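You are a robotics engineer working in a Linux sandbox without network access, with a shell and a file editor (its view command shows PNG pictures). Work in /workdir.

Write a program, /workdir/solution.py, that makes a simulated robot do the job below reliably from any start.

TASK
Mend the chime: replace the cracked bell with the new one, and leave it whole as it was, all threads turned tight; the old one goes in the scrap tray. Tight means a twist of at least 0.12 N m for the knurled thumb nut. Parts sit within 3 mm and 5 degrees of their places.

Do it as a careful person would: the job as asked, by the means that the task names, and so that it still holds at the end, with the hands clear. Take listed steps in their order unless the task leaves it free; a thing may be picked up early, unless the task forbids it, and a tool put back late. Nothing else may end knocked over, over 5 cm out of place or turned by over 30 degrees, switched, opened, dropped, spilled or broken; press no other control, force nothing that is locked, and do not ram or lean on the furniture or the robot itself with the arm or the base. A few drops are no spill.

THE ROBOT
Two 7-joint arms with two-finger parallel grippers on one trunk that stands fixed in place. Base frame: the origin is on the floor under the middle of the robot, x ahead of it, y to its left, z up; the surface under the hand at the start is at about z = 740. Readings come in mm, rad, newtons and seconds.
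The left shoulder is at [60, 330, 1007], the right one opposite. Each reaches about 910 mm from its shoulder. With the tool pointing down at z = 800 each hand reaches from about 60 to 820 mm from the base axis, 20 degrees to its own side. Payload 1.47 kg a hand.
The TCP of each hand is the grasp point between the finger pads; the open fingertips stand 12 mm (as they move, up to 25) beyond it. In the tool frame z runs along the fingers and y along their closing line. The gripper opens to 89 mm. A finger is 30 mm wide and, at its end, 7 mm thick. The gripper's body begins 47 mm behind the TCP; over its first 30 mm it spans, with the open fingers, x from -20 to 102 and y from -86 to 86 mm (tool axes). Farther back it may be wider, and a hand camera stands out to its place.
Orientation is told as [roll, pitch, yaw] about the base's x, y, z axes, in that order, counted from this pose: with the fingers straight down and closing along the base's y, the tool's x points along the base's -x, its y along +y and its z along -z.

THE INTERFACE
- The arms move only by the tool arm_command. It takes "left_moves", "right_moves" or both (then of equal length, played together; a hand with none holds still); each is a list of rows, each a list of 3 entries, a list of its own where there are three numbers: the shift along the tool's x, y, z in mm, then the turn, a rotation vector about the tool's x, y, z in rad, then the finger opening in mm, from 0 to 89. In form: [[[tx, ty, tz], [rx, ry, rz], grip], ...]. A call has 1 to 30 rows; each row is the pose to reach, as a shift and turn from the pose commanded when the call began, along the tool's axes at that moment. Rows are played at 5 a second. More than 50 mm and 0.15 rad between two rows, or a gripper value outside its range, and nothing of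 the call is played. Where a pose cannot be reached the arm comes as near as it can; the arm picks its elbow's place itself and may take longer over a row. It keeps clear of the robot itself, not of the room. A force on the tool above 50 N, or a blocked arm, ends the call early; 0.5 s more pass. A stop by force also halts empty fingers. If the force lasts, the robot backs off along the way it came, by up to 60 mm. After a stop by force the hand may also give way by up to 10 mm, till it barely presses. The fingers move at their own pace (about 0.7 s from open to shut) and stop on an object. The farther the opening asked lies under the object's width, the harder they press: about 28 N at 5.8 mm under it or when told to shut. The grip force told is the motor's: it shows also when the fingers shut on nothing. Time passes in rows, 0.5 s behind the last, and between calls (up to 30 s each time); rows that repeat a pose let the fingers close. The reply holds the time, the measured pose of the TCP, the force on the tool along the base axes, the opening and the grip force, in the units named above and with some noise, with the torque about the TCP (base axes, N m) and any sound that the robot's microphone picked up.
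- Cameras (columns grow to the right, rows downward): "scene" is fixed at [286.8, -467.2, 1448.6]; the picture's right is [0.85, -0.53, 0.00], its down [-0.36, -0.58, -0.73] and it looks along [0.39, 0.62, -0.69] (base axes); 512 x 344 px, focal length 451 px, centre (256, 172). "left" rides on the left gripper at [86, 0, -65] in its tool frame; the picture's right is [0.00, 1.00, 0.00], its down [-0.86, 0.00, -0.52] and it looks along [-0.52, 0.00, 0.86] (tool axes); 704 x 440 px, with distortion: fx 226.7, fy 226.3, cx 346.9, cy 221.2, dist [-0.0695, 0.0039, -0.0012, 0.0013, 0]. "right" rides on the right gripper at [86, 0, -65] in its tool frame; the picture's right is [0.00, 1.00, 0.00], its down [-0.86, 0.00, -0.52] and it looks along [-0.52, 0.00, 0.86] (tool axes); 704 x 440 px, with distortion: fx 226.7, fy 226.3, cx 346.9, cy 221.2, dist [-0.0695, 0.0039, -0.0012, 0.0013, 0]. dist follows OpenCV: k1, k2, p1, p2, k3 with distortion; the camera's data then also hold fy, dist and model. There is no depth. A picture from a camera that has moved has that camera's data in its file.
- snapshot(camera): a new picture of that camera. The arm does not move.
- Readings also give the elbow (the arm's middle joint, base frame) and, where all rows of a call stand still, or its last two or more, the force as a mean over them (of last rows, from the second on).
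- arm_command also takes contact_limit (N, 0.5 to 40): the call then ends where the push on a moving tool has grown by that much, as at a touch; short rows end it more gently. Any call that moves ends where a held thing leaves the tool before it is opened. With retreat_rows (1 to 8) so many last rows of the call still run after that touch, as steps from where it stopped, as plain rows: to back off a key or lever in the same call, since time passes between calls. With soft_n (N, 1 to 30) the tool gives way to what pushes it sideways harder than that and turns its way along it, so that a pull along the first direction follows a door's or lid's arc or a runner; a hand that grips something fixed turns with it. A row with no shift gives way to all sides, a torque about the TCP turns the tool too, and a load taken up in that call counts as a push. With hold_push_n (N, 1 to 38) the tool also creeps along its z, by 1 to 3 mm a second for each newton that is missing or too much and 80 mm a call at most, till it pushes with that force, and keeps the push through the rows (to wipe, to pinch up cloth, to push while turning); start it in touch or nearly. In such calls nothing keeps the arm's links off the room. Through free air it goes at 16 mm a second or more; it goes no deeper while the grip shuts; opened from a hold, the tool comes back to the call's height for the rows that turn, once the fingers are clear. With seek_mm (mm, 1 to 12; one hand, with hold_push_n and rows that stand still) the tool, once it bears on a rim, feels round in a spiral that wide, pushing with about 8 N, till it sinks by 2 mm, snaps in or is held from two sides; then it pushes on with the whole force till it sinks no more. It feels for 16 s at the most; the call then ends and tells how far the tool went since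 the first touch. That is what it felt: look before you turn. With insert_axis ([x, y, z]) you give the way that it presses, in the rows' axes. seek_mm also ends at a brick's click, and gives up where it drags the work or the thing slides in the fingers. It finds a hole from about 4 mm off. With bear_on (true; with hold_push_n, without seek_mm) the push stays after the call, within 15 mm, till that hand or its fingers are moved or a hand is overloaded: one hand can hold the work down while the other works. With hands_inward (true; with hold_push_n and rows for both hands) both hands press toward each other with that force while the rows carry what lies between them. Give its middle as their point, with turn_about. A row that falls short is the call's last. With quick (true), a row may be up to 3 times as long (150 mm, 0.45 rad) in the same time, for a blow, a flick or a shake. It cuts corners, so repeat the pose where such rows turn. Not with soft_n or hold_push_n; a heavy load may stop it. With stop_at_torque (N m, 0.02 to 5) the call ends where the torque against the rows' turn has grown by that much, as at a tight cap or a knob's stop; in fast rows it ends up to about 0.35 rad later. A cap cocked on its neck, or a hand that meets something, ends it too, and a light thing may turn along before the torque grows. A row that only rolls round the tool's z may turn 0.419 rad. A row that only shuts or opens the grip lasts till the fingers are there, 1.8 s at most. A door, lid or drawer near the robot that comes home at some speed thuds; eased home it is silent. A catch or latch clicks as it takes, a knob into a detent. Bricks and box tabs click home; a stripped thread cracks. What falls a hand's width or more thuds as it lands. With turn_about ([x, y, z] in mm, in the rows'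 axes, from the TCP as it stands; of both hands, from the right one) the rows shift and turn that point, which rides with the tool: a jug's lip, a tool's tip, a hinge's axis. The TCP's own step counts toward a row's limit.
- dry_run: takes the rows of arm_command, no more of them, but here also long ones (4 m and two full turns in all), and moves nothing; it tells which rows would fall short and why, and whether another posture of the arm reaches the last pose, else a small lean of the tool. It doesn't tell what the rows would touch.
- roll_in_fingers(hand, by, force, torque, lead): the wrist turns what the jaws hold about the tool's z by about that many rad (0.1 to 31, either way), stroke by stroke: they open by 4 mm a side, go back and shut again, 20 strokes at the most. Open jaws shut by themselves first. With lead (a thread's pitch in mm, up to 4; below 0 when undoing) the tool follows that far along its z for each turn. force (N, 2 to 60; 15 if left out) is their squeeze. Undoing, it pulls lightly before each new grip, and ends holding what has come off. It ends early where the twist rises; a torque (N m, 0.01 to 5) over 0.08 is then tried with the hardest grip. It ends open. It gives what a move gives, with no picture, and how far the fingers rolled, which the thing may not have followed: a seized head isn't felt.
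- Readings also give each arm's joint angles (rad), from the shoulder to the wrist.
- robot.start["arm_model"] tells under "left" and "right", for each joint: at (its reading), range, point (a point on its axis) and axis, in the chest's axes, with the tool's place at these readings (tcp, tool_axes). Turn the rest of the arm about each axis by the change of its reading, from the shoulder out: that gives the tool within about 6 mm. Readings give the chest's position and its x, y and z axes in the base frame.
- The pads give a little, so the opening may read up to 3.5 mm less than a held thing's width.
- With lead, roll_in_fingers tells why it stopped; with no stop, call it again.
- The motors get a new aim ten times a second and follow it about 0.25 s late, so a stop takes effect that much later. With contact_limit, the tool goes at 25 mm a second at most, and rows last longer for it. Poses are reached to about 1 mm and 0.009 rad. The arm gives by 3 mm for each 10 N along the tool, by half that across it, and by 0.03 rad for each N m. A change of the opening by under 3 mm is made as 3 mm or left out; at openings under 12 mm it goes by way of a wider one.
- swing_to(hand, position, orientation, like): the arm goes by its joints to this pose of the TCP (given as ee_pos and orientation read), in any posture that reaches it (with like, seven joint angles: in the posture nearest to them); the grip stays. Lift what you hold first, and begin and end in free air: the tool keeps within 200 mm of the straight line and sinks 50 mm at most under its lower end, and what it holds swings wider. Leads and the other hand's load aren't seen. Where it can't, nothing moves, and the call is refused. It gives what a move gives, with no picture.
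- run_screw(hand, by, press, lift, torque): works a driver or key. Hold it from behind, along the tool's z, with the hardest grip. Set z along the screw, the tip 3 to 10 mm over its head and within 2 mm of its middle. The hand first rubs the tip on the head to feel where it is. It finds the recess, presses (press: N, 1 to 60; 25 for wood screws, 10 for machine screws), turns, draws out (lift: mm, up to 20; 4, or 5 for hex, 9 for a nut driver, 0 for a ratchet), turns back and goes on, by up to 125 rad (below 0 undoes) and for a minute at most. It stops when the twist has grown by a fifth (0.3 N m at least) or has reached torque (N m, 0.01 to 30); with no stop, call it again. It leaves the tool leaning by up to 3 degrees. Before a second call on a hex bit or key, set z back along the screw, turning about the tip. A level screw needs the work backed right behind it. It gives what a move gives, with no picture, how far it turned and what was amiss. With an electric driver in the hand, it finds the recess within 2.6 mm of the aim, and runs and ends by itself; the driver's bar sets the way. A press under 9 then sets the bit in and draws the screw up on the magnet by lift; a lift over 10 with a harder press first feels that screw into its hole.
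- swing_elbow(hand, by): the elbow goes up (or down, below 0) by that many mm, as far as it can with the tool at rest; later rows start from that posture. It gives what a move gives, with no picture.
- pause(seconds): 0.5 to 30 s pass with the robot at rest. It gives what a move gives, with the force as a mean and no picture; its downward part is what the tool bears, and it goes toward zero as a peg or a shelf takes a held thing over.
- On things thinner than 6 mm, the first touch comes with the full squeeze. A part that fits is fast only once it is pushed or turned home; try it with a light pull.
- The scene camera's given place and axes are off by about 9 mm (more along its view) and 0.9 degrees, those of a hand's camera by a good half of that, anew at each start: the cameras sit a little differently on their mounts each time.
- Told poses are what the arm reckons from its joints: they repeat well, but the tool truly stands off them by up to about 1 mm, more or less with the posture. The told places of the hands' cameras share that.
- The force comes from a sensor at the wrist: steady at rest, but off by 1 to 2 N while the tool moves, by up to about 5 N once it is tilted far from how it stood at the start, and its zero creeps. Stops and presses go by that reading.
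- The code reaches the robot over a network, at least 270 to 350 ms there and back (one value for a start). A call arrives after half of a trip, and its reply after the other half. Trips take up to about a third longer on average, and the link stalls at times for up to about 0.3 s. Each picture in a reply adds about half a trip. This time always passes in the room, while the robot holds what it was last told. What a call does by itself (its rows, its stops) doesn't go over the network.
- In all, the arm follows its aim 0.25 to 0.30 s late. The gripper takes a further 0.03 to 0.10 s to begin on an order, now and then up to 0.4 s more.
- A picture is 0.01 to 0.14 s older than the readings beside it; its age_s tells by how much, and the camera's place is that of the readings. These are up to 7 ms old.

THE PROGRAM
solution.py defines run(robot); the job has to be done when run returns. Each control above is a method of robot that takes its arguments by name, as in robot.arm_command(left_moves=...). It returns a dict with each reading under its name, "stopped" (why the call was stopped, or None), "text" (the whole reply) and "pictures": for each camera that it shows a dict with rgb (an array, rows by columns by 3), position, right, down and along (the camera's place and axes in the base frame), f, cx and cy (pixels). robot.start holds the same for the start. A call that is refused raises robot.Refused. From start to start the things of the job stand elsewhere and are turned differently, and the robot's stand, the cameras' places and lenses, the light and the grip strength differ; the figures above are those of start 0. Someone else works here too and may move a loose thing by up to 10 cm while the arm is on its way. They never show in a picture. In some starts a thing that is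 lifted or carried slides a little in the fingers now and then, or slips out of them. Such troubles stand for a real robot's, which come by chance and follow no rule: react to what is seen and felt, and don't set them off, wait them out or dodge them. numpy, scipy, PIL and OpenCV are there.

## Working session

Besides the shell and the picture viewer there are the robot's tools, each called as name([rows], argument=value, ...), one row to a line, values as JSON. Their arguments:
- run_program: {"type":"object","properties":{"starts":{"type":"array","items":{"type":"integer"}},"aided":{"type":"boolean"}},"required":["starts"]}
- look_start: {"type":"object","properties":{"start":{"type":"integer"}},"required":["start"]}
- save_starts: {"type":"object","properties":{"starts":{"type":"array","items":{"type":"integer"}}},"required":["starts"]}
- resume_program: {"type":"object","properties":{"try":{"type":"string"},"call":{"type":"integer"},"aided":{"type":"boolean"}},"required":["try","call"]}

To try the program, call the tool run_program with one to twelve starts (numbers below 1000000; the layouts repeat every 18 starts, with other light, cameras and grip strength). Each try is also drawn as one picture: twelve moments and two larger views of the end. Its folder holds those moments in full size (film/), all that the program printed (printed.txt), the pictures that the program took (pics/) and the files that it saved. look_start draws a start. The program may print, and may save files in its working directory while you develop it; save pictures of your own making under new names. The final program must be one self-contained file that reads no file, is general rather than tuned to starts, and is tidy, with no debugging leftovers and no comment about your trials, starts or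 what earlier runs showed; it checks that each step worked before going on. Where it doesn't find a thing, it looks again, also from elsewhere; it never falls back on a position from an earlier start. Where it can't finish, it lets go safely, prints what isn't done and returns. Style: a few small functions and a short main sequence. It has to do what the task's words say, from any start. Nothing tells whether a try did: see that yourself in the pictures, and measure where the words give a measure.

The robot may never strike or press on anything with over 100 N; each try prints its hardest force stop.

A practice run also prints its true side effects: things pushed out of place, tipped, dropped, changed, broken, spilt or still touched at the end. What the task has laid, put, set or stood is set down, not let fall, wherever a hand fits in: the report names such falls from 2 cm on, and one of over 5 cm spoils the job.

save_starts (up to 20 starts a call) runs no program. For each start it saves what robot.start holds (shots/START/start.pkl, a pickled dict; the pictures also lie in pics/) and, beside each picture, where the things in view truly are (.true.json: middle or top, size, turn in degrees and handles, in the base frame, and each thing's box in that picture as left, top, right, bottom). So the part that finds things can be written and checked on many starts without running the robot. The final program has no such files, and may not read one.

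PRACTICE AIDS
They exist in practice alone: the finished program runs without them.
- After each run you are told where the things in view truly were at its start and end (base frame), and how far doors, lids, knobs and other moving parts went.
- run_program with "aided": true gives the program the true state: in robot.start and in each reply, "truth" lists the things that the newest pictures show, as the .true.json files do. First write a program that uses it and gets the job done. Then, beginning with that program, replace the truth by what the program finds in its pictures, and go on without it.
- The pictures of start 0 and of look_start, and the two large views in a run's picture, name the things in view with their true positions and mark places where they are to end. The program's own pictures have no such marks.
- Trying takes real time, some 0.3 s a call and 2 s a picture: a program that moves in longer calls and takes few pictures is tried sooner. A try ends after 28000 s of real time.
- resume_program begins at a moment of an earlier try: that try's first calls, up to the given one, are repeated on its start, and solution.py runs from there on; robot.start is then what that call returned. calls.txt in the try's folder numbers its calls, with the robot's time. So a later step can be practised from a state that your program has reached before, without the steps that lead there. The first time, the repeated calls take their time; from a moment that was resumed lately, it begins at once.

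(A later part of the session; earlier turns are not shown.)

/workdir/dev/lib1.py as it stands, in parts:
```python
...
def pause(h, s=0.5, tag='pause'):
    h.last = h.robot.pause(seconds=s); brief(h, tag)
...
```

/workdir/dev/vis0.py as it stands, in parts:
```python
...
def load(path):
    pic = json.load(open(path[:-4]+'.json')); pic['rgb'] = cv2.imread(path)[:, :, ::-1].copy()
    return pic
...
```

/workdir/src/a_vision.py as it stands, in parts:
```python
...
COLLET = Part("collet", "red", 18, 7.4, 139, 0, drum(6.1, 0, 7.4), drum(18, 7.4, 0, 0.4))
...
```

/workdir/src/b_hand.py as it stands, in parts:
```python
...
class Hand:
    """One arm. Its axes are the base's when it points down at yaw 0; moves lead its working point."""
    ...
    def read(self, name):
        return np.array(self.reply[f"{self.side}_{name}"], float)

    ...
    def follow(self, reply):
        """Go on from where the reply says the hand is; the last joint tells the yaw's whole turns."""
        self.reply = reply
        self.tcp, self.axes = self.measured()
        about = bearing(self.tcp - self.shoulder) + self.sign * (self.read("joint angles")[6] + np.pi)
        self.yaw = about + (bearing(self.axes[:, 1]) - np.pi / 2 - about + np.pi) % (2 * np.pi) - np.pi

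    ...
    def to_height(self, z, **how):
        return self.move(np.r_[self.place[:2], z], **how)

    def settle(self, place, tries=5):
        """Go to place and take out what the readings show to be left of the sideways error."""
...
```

```bash
cd /workdir && sed -n '/^\[39[0-9]|/,/^\[41[0-9]|/p' runs/014_start46/log.txt | cut -c1-250 | grep -v "fit.*load_pose" | sed 's/put_on>//' | head -30; cat dev/util.py; python - <<'E'
import pickle,glob,numpy as np
for f in sorted(glob.glob('/workdir/runs/014_start46/s0[78]*.pkl')):
    r=pickle.load(open(f,'rb'))
    t={x['name']:x for x in r['truth']} if isinstance(r['truth'],list) else r['truth']
    print(f[-22:], r['reading']['left_ee_pos'], [(k[:9],v.get('middle')) for k,v in t.items() if 'collet' in k or 'smallest' in k])
E
```

```text
[390|784] mv l fetch>pick_up>grip>shut_on>move [522.5  23.5 765.9] [ 0.   -0.01 -0.14] F [-0.7 -0.1 -0.5] w 18.0 gf 27.5 el 275
[392|785] pic 84 fetch>pick_up>grip>look
[392|785] HOLD collet point [ -0.07   0.   -26.04] [ -0.28  -0.32 -25.89] t2.0 m0.98 [  0.05  -0.29 -26.04] t0.0 m0.98
[393|788] mv l thread_on>hover>to_height>move [522.2  24.6 939.7] [ 0.   -0.01 -0.14] F [-0.6  0.  -0.6] w 18.0 gf 27.9 el 292
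[394|791] mv l thread_on>hover>move [668.4 -10.3 938.3] [-0.01 -0.01 -0.06] F [-0.6  0.2 -0.6] w 18.0 gf 27.5 el 217
[396|792] pic 85 thread_on>look
[396|792] fit thread_on>check_stand [669.93 -10.75 739.86] d [ 0.05 -0.18  0.  ] tilt 0.0 m 0.91 [0.91 0.   0.93 0.   0.86 0.79 0.88 1.  ]
[396|792] HOLD collet point [ -0.07   0.   -26.04] [  0.27  -0.18 -26.45] t1.5 m0.98 [  0.04  -0.11 -26.05] t0.0 m1.00
[397|794] mv l thread_on>settle>move [668.7 -10.4 928.5] [ 0.   -0.01 -0.06] F [-0.4  0.1 -0.6] w 18.0 gf 27.7 el 213
[398|795] mv l thread_on>settle>move [669.9 -10.7 929.5] [ 0.   -0.01 -0.06] F [-0.6  0.  -0.5] w 18.0 gf 27.7 el 211
[400|796] pic 86 thread_on>look
[400|796] HOLD collet point [ -0.07   0.   -26.04] [  0.38  -0.26 -26.48] t1.7 m0.95 [  0.15  -0.22 -26.04] t0.0 m1.00
[401|801] mv l thread_on>to_height>move [670.1 -11.  922.2] [ 0.   -0.01 -0.06] F [-0.4  0.1 -0.4] w 18.0 gf 27.4 el 214
[402|804] mv l thread_on>to_height>move [669.7 -10.7 904.6] [ 0.   -0.01 -0.06] F [-0.6  0.2  0.3] w 18.0 gf 27.3 el 220 stopped in row 12 (left hand): touch
[403|805] mv l thread_on>release>move [669.7 -10.7 904.4] [ 0.   -0.01 -0.06] F [-0.5  0.1 -0.6] w 29.9 gf 0.0 el 220
[404|807] mv l check_seated>hover>to_height>move [669.3 -10.  938.8] [-0.01 -0.01 -0.06] F [-0.6  0.1 -0.3] w 29.9 gf 0.0 el 215
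[405|808] mv l check_seated>hover>move [669.3 -10.  938.4] [-0.01 -0.01 -0.06] F [-0.7  0.1 -0.5] w 33.8 gf 0.0 el 215
[407|810] pic 87 check_seated>look
[407|810] fit check_seated [669.88 -10.67 878.17] d [-0.   -0.09 -0.69] tilt 0.4 m 0.94 [0.94]
[408|812] mv l fetch>search>hover>move [566.4  79.3 938.4] [ 0.    0.   -0.01] F [-0.6  0.2 -0.6] w 33.8 gf 0.0 el 305
[410|813] pic 88 fetch>search>look
import pickle, glob, cv2, numpy as np, json
def pk(path): return pickle.load(open(path,'rb'))
def pic(path): return list(pk(path)['pictures'].values())[0]
def one(run,name): return sorted(glob.glob(f'/workdir/runs/{run}/s*_{name}.pkl'))
def draw(view, items, box=None, sc=4, text=''):
    if box is None:
        a = np.vstack([i[0] for i in items]); box = np.r_[a.min(0)-12, a.max(0)+12].astype(int).clip(0, None)
    box=np.array(box)
    im = cv2.resize(np.ascontiguousarray(view.picture['rgb'][box[1]:box[3], box[0]:box[2], ::-1]), None, fx=sc, fy=sc, interpolation=cv2.INTER_CUBIC)
    for q, col in items:
        for u in q: cv2.circle(im, tuple(int(v) for v in np.round(((u-box[:2]+0.5)*sc-0.5)*16)), 16, col, -1, cv2.LINE_AA, 4)
    im=cv2.rotate(im, cv2.ROTATE_180); cv2.putText(im,text,(2,12),0,0.42,(0,255,255),1)
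    return im
def sheet(ims, cols=4, path='/workdir/v/a.png'):
    H = max(i.shape[0] for i in ims); W = max(i.shape[1] for i in ims)
    ims = [cv2.copyMakeBorder(i, 0, H-i.shape[0], 0, W-i.shape[1], 0) for i in ims]
    while len(ims) % cols: ims.append(ims[0]*0)
    cv2.imwrite(path, np.vstack([np.hstack(ims[k:k+cols]) for k in range(0, len(ims), cols)]))
def truth(path,name):
    c=[t for t in pk(path)['truth'] if name in t['name']]
    p=np.array(pk(path)['reading'].get('left_ee_pos'))
    c.sort(key=lambda t: np.linalg.norm(np.array(t.get('centre',t.get('top')))-p))
    return c[0] if c else None
np.set_printoptions(precision=2,suppress=True,linewidth=170)
_start46/s070_grip.pkl [536.1, 14.4, 765.5] [('smallest ', None), ('red fibre', None)]
t46/s071_thread_on.pkl [669.9, -9.8, 938.1] [('smallest ', None), ('red fibre', None)]
t46/s072_thread_on.pkl [670.2, -10.3, 928.2] [('smallest ', None), ('red fibre', None)]
t46/s073_thread_on.pkl [671.0, -10.1, 928.6] [('smallest ', None), ('red fibre', None)]
t46/s074_thread_on.pkl [668.7, -10.3, 928.3] [('smallest ', None), ('red fibre', None)]
t46/s075_thread_on.pkl [670.1, -9.4, 928.8] [('smallest ', None), ('red fibre', None)]
t46/s076_thread_on.pkl [670.0, -11.6, 928.5] [('smallest ', None), ('red fibre', None)]
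_start46/s077_park.pkl [569.8, 79.0, 938.5] [('smallest ', None), ('red fibre', None)]
rt46/s078_set_down.pkl [522.8, 24.1, 810.4] [('smallest ', None), ('red fibre', None)]
tart46/s079_search.pkl [521.5, 23.7, 938.6] [('smallest ', None), ('red fibre', None)]
t46/s080_grasp_yaw.pkl [521.5, 23.7, 938.6] [('smallest ', None), ('red fibre', None)]
art46/s081_pick_up.pkl [520.7, 23.4, 855.2] [('smallest ', None), ('red fibre', None)]
art46/s082_pick_up.pkl [521.6, 23.5, 799.8] [('smallest ', None), ('red fibre', None)]
art46/s083_pick_up.pkl [521.9, 23.4, 765.9] [('smallest ', None), ('red fibre', None)]
_start46/s084_grip.pkl [522.5, 23.5, 765.9] [('smallest ', None), ('red fibre', None)]
t46/s085_thread_on.pkl [668.3, -10.0, 939.0] [('smallest ', None), ('red fibre', None)]
t46/s086_thread_on.pkl [669.9, -10.8, 929.8] [('smallest ', None), ('red fibre', None)]
/s087_check_seated.pkl [669.3, -10.0, 938.4] [('smallest ', None), ('red fibre', None)]
tart46/s088_search.pkl [566.6, 79.1, 938.1] [('smallest ', None), ('red fibre', None)]
t46/s089_grasp_yaw.pkl [566.6, 79.1, 938.1] [('smallest ', None), ('red fibre', None)]
```

```bash
cd /workdir && cat dev/show.py; ls runs/014_start46/s07[0-6]* runs/014_start46/s08*; python dev/show.py 3 4 297,270,397,360 'runs/014_start46/s07[0-5]*.pkl'
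```

```text
import sys, glob, pickle, cv2, numpy as np
# usage: show.py cols scale x0,y0,x1,y1 globs...
cols=int(sys.argv[1]); sc=float(sys.argv[2]); box=[int(v) for v in sys.argv[3].split(',')]
fs=[]
for n in sys.argv[4:]: fs+=sorted(glob.glob(n))
ims=[]
for f in fs:
    if f.endswith('pkl'):
        i=list(pickle.load(open(f,'rb'))['pictures'].values())[0]['rgb'][:,:,::-1].copy()
    else: i=cv2.imread(f)
    if i.shape[1]==704: i=cv2.rotate(i,cv2.ROTATE_180)
    else: i=cv2.resize(i,(704,473))[:440]
    i=cv2.resize(i[box[1]:box[3],box[0]:box[2]],None,fx=sc,fy=sc,interpolation=cv2.INTER_CUBIC)
    cv2.putText(i,'/'.join(f.split('/')[-2:])[:-4][-26:],(3,14),0,0.45,(0,255,255),1); ims.append(i)
while len(ims)%cols: ims.append(ims[0]*0)
cv2.imwrite('/workdir/v/a.png',np.vstack([np.hstack(ims[k:k+cols]) for k in range(0,len(ims),cols)]))
runs/014_start46/s070_grip.pkl
runs/014_start46/s071_thread_on.pkl
runs/014_start46/s072_thread_on.pkl
runs/014_start46/s073_thread_on.pkl
runs/014_start46/s074_thread_on.pkl
runs/014_start46/s075_thread_on.pkl
runs/014_start46/s076_thread_on.pkl
runs/014_start46/s080_grasp_yaw.pkl
runs/014_start46/s081_pick_up.pkl
runs/014_start46/s082_pick_up.pkl
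runs/014_start46/s083_pick_up.pkl
runs/014_start46/s084_grip.pkl
runs/014_start46/s085_thread_on.pkl
runs/014_start46/s086_thread_on.pkl
runs/014_start46/s087_check_seated.pkl
runs/014_start46/s088_search.pkl
runs/014_start46/s089_grasp_yaw.pkl
```

View /workdir/v/a.png

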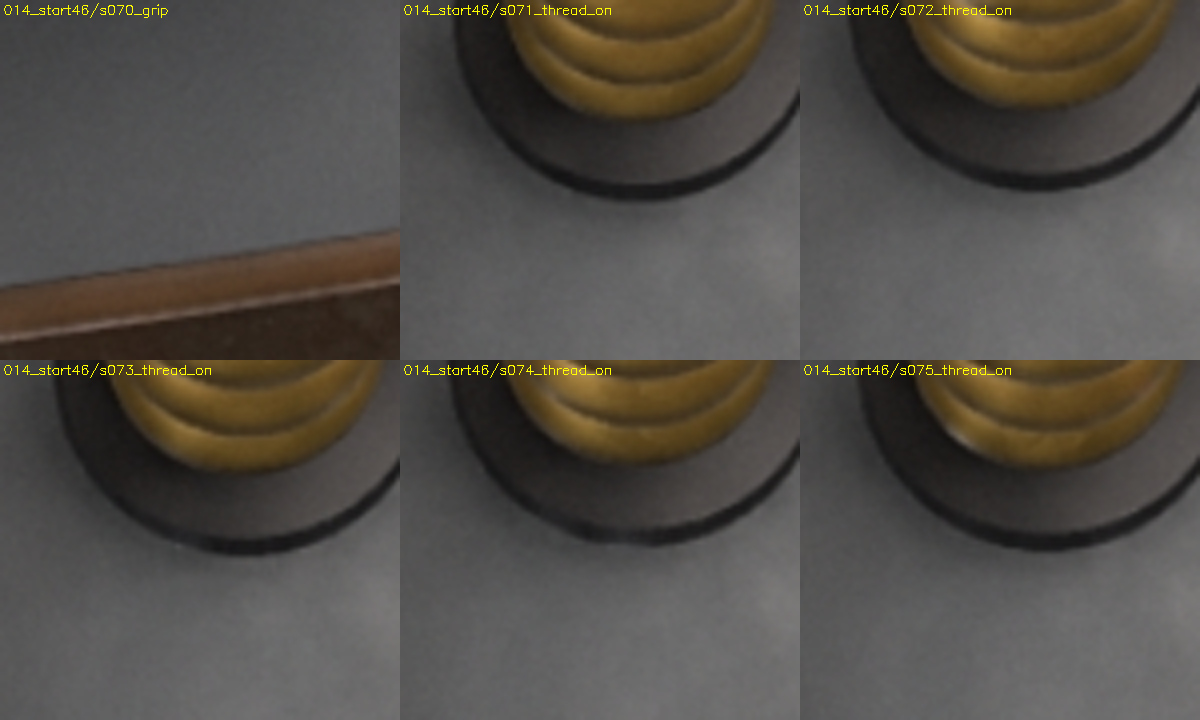

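```bash
cd /workdir && python - <<'E'
import pickle,glob,numpy as np
from scipy.spatial.transform import Rotation as R
np.set_printoptions(precision=2,suppress=True)
for f in sorted(glob.glob('/workdir/runs/014_start46/s0[678]*.pkl')):
    n=int(f.split('/')[-1][1:4])
    if not (69<=n<=76 or 83<=n<=87): continue
    r=pickle.load(open(f,'rb'))
    c=[x for x in r['truth'] if 'collet' in x['name']]; b=[x for x in r['truth'] if 'smallest' in x['name']]
    tcp=np.array(r['reading']['left_ee_pos']); o=r['reading']['left_orientation']; A=R.from_euler('xyz',o).as_matrix()
    print(n, tcp, o, c and (np.array(c[0]['centre']), (np.array(c[0]['centre'])-tcp)@A, {k:v for k,v in c[0].items() if k not in ('name','centre','box','handles')}), b and b[0]['centre'])
E
python dev/show.py 3 4 307,130,407,220 'runs/014_start46/s07[0-3]*.pkl' 'runs/014_start46/s08[46]*.pkl'
```

```text
69 [535.8  14.4 765.5] [0.002, 0.0, -0.134] (array([535.,  15., 744.]), array([ -0.87,   0.44, -21.5 ]), {'size': [18.0, 18.0, 8.0], 'yaw': -92.0, 'tilt': 0, 'foot_top_z': [740.0, 748.0]}) [670.0, -10.0, 869.0]
70 [536.1  14.4 765.5] [0.002, 0.0, -0.134] (array([535.,  15., 744.]), array([ -1.17,   0.4 , -21.5 ]), {'size': [18.0, 18.0, 8.0], 'yaw': -92.0, 'tilt': 0, 'foot_top_z': [740.0, 748.0]}) [670.0, -10.0, 869.0]
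71 [669.9  -9.8 938.1] [-0.007, -0.012, -0.059] (array([669., -10., 917.]), array([ -1.14,  -0.11, -21.09]), {'size': [18.0, 18.0, 8.0], 'yaw': -88.0, 'tilt': 1, 'foot_top_z': [912.0, 921.0]}) [670.0, -10.0, 869.0]
72 [670.2 -10.3 928.2] [-0.005, -0.005, -0.059] (array([669., -10., 907.]), array([ -1.32,   0.33, -21.19]), {'size': [18.0, 18.0, 8.0], 'yaw': -88.0, 'tilt': 0, 'foot_top_z': [903.0, 911.0]}) [670.0, -10.0, 869.0]
73 [671.  -10.1 928.6] [0.004, -0.005, -0.06] (array([670., -10., 907.]), array([ -1.11,  -0.05, -21.59]), {'size': [18.0, 18.0, 8.0], 'yaw': -88.0, 'tilt': 0, 'foot_top_z': [903.0, 911.0]}) [670.0, -10.0, 869.0]
74 [668.7 -10.3 928.3] [-0.005, -0.006, -0.058] (array([668., -10., 907.]), array([ -0.84,   0.37, -21.29]), {'size': [18.0, 18.0, 8.0], 'yaw': -88.0, 'tilt': 0, 'foot_top_z': [903.0, 911.0]}) [670.0, -10.0, 869.0]
75 [670.1  -9.4 928.8] [0.002, -0.003, -0.057] (array([669.,  -9., 907.]), array([ -1.19,   0.29, -21.8 ]), {'size': [18.0, 18.0, 8.0], 'yaw': -88.0, 'tilt': 0, 'foot_top_z': [903.0, 911.0]}) [670.0, -10.0, 869.0]
76 [670.  -11.6 928.5] [-0.005, -0.002, -0.058] (array([669., -11., 907.]), array([ -1.08,   0.65, -21.49]), {'size': [18.0, 18.0, 8.0], 'yaw': -87.0, 'tilt': 0, 'foot_top_z': [903.0, 911.0]}) [670.0, -10.0, 869.0]
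83 [521.9  23.4 765.9] [0.002, -0.005, -0.136] (array([522.,  24., 744.]), array([ -0.09,   0.56, -21.9 ]), {'size': [18.0, 18.0, 8.0], 'yaw': -92.0, 'tilt': 0, 'foot_top_z': [740.0, 748.0]}) [670.0, -10.0, 869.0]
84 [522.5  23.5 765.9] [0.002, -0.005, -0.136] (array([522.,  24., 744.]), array([ -0.67,   0.38, -21.9 ]), {'size': [18.0, 18.0, 8.0], 'yaw': -92.0, 'tilt': 0, 'foot_top_z': [740.0, 748.0]}) [670.0, -10.0, 869.0]
85 [668.3 -10.  939. ] [-0.009, -0.016, -0.059] (array([668., -10., 917.]), array([ -0.65,   0.18, -21.99]), {'size': [18.0, 18.0, 8.0], 'yaw': -87.0, 'tilt': 1, 'foot_top_z': [913.0, 921.0]}) [670.0, -10.0, 869.0]
86 [669.9 -10.8 929.8] [0.002, -0.005, -0.061] (array([670., -11., 908.]), array([  0.  ,  -0.24, -21.8 ]), {'size': [18.0, 18.0, 8.0], 'yaw': -87.0, 'tilt': 0, 'foot_top_z': [904.0, 912.0]}) [670.0, -10.0, 869.0]
87 [669.3 -10.  938.4] [-0.009, -0.013, -0.059] (array([670., -10., 883.]), array([ -0.02,   0.54, -55.4 ]), {'size': [18.0, 18.0, 8.0], 'yaw': -87.0, 'tilt': 0, 'foot_top_z': [879.0, 887.0]}) [670.0, -10.0, 869.0]
```

View /workdir/v/a.png

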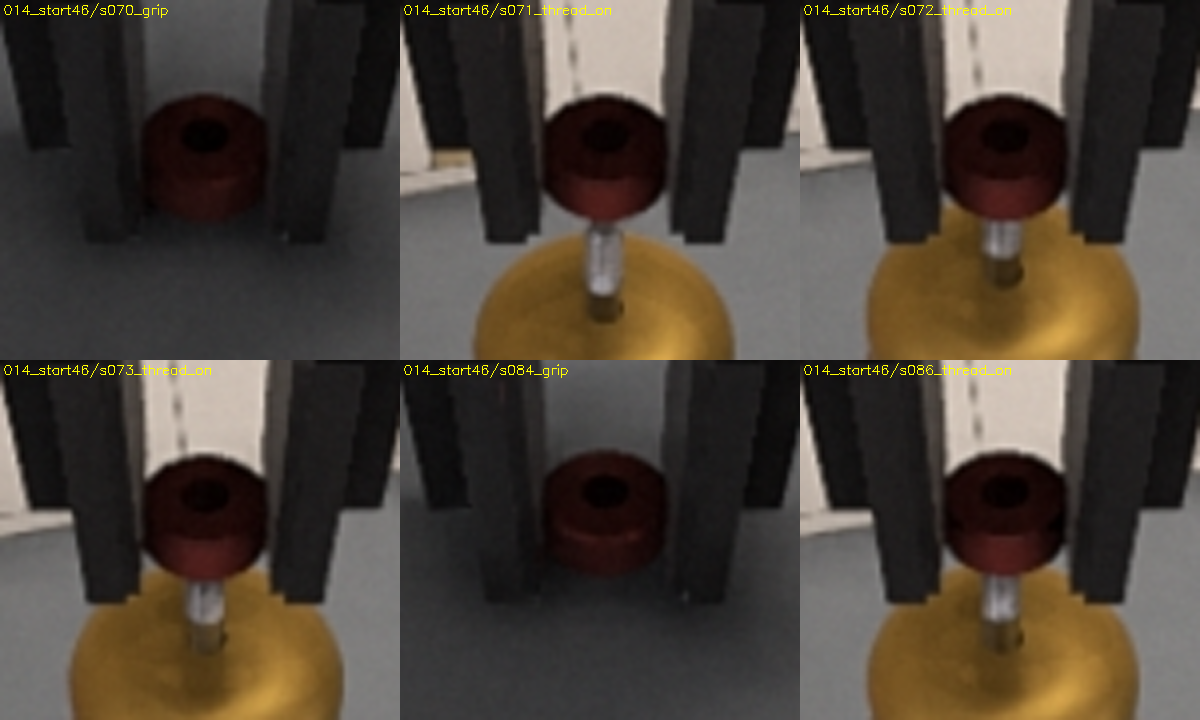

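```bash
cd /workdir && tail -1 runs/014_start46/log.txt | cut -c1-80; sed -n '322,328p' runs/014_start46/calls.txt | cut -c1-150
cat > dev/shim.py <<'E'

# ---- experiment shim
import pickle
np.set_printoptions(precision=2, suppress=True, linewidth=200)
class Shim:
    def __init__(s, r):
        s.r, s.Refused = r, r.Refused
        base = pickle.load(open('/workdir/shots/0/start.pkl', 'rb'))
        s.start = dict(r.pause(seconds=0.5)); s.start['arm_model'] = base['arm_model']
        s.start['pictures'] = {k: r.snapshot(camera=k)['pictures'][k] for k in ('left', 'right')}
    def __getattr__(s, n): return getattr(s.r, n)
def true(robot, name, cam='left'):
    return [(t.get('centre'), t.get('tilt')) for t in robot.snapshot(camera=cam)['truth'] if name in t['name']]
def extra(r): return ' '.join(l for l in r['text'].split('\n') if not l.startswith(('left_', 'right_', 'chest', 'time', 'left joints', 'right joints')))[:170]
E
cat src/a_vision.py src/b_hand.py src/c_job.py dev/shim.py > solution.py; cat >> solution.py <<'E'
def run(robot):
    robot = Shim(robot)
    h = Hand(robot, 'left'); h.opening = 0; h.point = np.array([-1.1, 0.3, -25.6]); h.load = COLLET
    entry = np.array([670, -10, 899.86])
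    for mode in ('plain', 'soft', 'seek'):
        for off in ([0.7, 0], [0, 0.7], [-1.2, 0], [0, -1.2], [1.7, 0], [0, 1.7]):
            h.settle(entry + np.r_[off, 3])
            t0 = h.reply['time']
            if mode == 'plain': h.to_height(entry[2] - 4.5, step=0.6, contact_limit=2.5)
            if mode == 'soft': h.to_height(entry[2] - 6, step=0.5, contact_limit=6, soft_n=1)
            if mode == 'seek':
                if not h.to_height(entry[2] - 4.5, step=0.6, contact_limit=2.5):
                    h.reply = robot.arm_command(left_moves=[[[0, 0, 0], [0, 0, 0], 0]] * 2, hold_push_n=4, seek_mm=2)
            r = h.reply; h.follow(r)
            print(mode, off, 'end', h.place - entry, 'F', h.read('wrist_force'), f"{r['time'] - t0:.0f}s", extra(r)[:150] if mode == 'seek' else '')
            h.to_height(entry[2] + 3, step=3)
        print(true(robot, 'collet'), h.read('ee_pos'))
E
```

```text
[453|1039] mv l withdraw>swing [ 570.1  210.6 1060.9] [0.   0.   0.22] F [-0.7  
322 685.4 s pause
323 685.7 s snapshot
324 687.2 s arm_command
325 688.6 s pause
326 688.9 s snapshot
327 692.3 s arm_command
328 693.6 s arm_command
```

resume_program(try="014_start46", call=326, aided=true)

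```text
start 46: the program ran to its end; ended at 909 s after 115 calls; force stops 0; side effects: wn collet is still touched; picture: runs/015_start46/film.png
truly, at the start (base frame, mm): largest bell middle [670.0, -10.0, 773.0], turned -90.0 degrees; second largest bell middle [670.0, -10.0, 797.0], turned -90.0 degrees; middle bell middle [670.0, -10.0, 821.0], turned -90.0 degrees; new bell middle [606.0, -181.0, 751.0], turned -55.0 degrees; smallest bell middle [670.0, -10.0, 869.0], turned -90.0 degrees; red fibre collet middle [670.0, -10.0, 883.0], turned -90.0 degrees; knurled thumb nut middle [670.0, -10.0, 893.0], turned -90.0 degrees; cracked bell middle [670.0, -10.0, 845.0], turned -90.0 degrees; scrap top [730.0, 210.0, 744.0], turned -90.0 degrees
truly, at the end (base frame, mm): largest bell middle [670.0, -10.0, 773.0], turned -90.0 degrees; second largest bell middle [670.0, -10.0, 797.0], turned -90.0 degrees; middle bell middle [670.0, -10.0, 821.0], turned -90.0 degrees; new bell middle [670.0, -10.0, 845.0], turned -31.0 degrees; smallest bell middle [670.0, -10.0, 869.0], turned -89.0 degrees; red fibre collet middle [670.0, -9.0, 906.0], turned -86.0 degrees; knurled thumb nut middle [567.0, 80.0, 746.0], turned 100.0 degrees; cracked bell middle [733.0, 211.0, 755.0], turned -71.0 degrees; scrap top [730.0, 210.0, 744.0], turned -90.0 degrees; bell stand middle [670.0, -10.0, 820.0], turned -90.0 degrees; chime leaflet middle [935.0, -39.0, 873.0], turned -81.0 degrees; warning wheel middle [543.0, -468.0, 777.0], turned -90.0 degrees; great wheel middle [605.0, -503.0, 777.0], turned -90.0 degrees; scrap tray middle [730.0, 210.0, 752.0], turned -90.0 degrees; pin wheel middle [605.0, -433.0, 777.0], turned -90.0 degrees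; fly arbor middle [543.0, -398.0, 777.0], turned -90.0 degrees
plain [0.7, 0] end [ 0.3  -0.21 -3.76] F [-0.5  0.  -0.4] 4s 
plain [0, 0.7] end [ 0.14  0.83 -5.37] F [-0.4 -0.2 -0.4] 4s 
plain [-1.2, 0] end [-0.32 -0.   -1.36] F [ 0.3  0.3 -0.1] 3s 
plain [0, -1.2] end [ 0.29 -0.52 -4.36] F [-0.9  2.1 -0.6] 4s 
plain [1.7, 0] end [ 1.54  0.28 -0.67] F [-1.   0.  -0.4] 3s 
plain [0, 1.7] end [-0.16  0.89 -1.16] F [ 0.  -0.7 -0.1] 3s 
[([669.0, -8.0, 907.0], 0)] [670.5  -8.8 928.1]
soft [0.7, 0] end [ 0.4  -0.26 -5.46] F [-0.5 -0.2 -0.6] 5s 
soft [0, 0.7] end [ 0.17  0.77 -6.16] F [-0.6  0.  -0.6] 5s 
soft [-1.2, 0] end [-0.54  0.21 -3.06] F [-0.4  0.1 -0.6] 5s 
soft [0, -1.2] end [-0.17 -0.33 -2.66] F [-0.2  0.5 -0.8] 5s 
soft [1.7, 0] end [ 0.57  0.05 -1.97] F [-0.6  0.  -0.5] 4s 
soft [0, 1.7] end [-0.47  0.94 -1.25] F [ 0.  -0.8  1.6] 4s 
[([670.0, -10.0, 906.0], 0)] [671.5  -9.8 927.8]
seek [0.7, 0] end [ 0.75 -0.34 -4.96] F [-0.7  0.1 -0.6] 4s 
seek [0, 0.7] end [-0.21  0.67 -4.36] F [-0.5 -0.1 -0.8] 4s 
seek [-1.2, 0] end [ -0.35   0.13 -21.36] F [-0.3  0.1  0.4] 9s the left tool went since the first touch: [0.3, 0.0, -6.8] stopped in row 2 (left hand): it sank and bears again, or is held from two sides; the comma
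seek [0, -1.2] end [ -0.05  -0.22 -21.46] F [-0.8  0.9  0.7] 9s the left tool went since the first touch: [-0.2, 0.2, -6.8] stopped in row 2 (left hand): it sank and bears again, or is held from two sides; the comm
seek [1.7, 0] end [  0.72   0.28 -21.36] F [-1.4  0.1  0.5] 10s the left tool went since the first touch: [-0.3, 0.7, -6.9] stopped in row 2 (left hand): it sank and bears again, or is held from two sides; the comm
seek [0, 1.7] end [  0.21   0.42 -21.26] F [-0.9  0.   0.2] 8s the left tool went since the first touch: [0.3, -0.4, -19.8] stopped in row 2 (left hand): it sank and bears again, or is held from two sides; the com
[([670.0, -9.0, 906.0], 0)] [671.6  -9.5 927.8]
```

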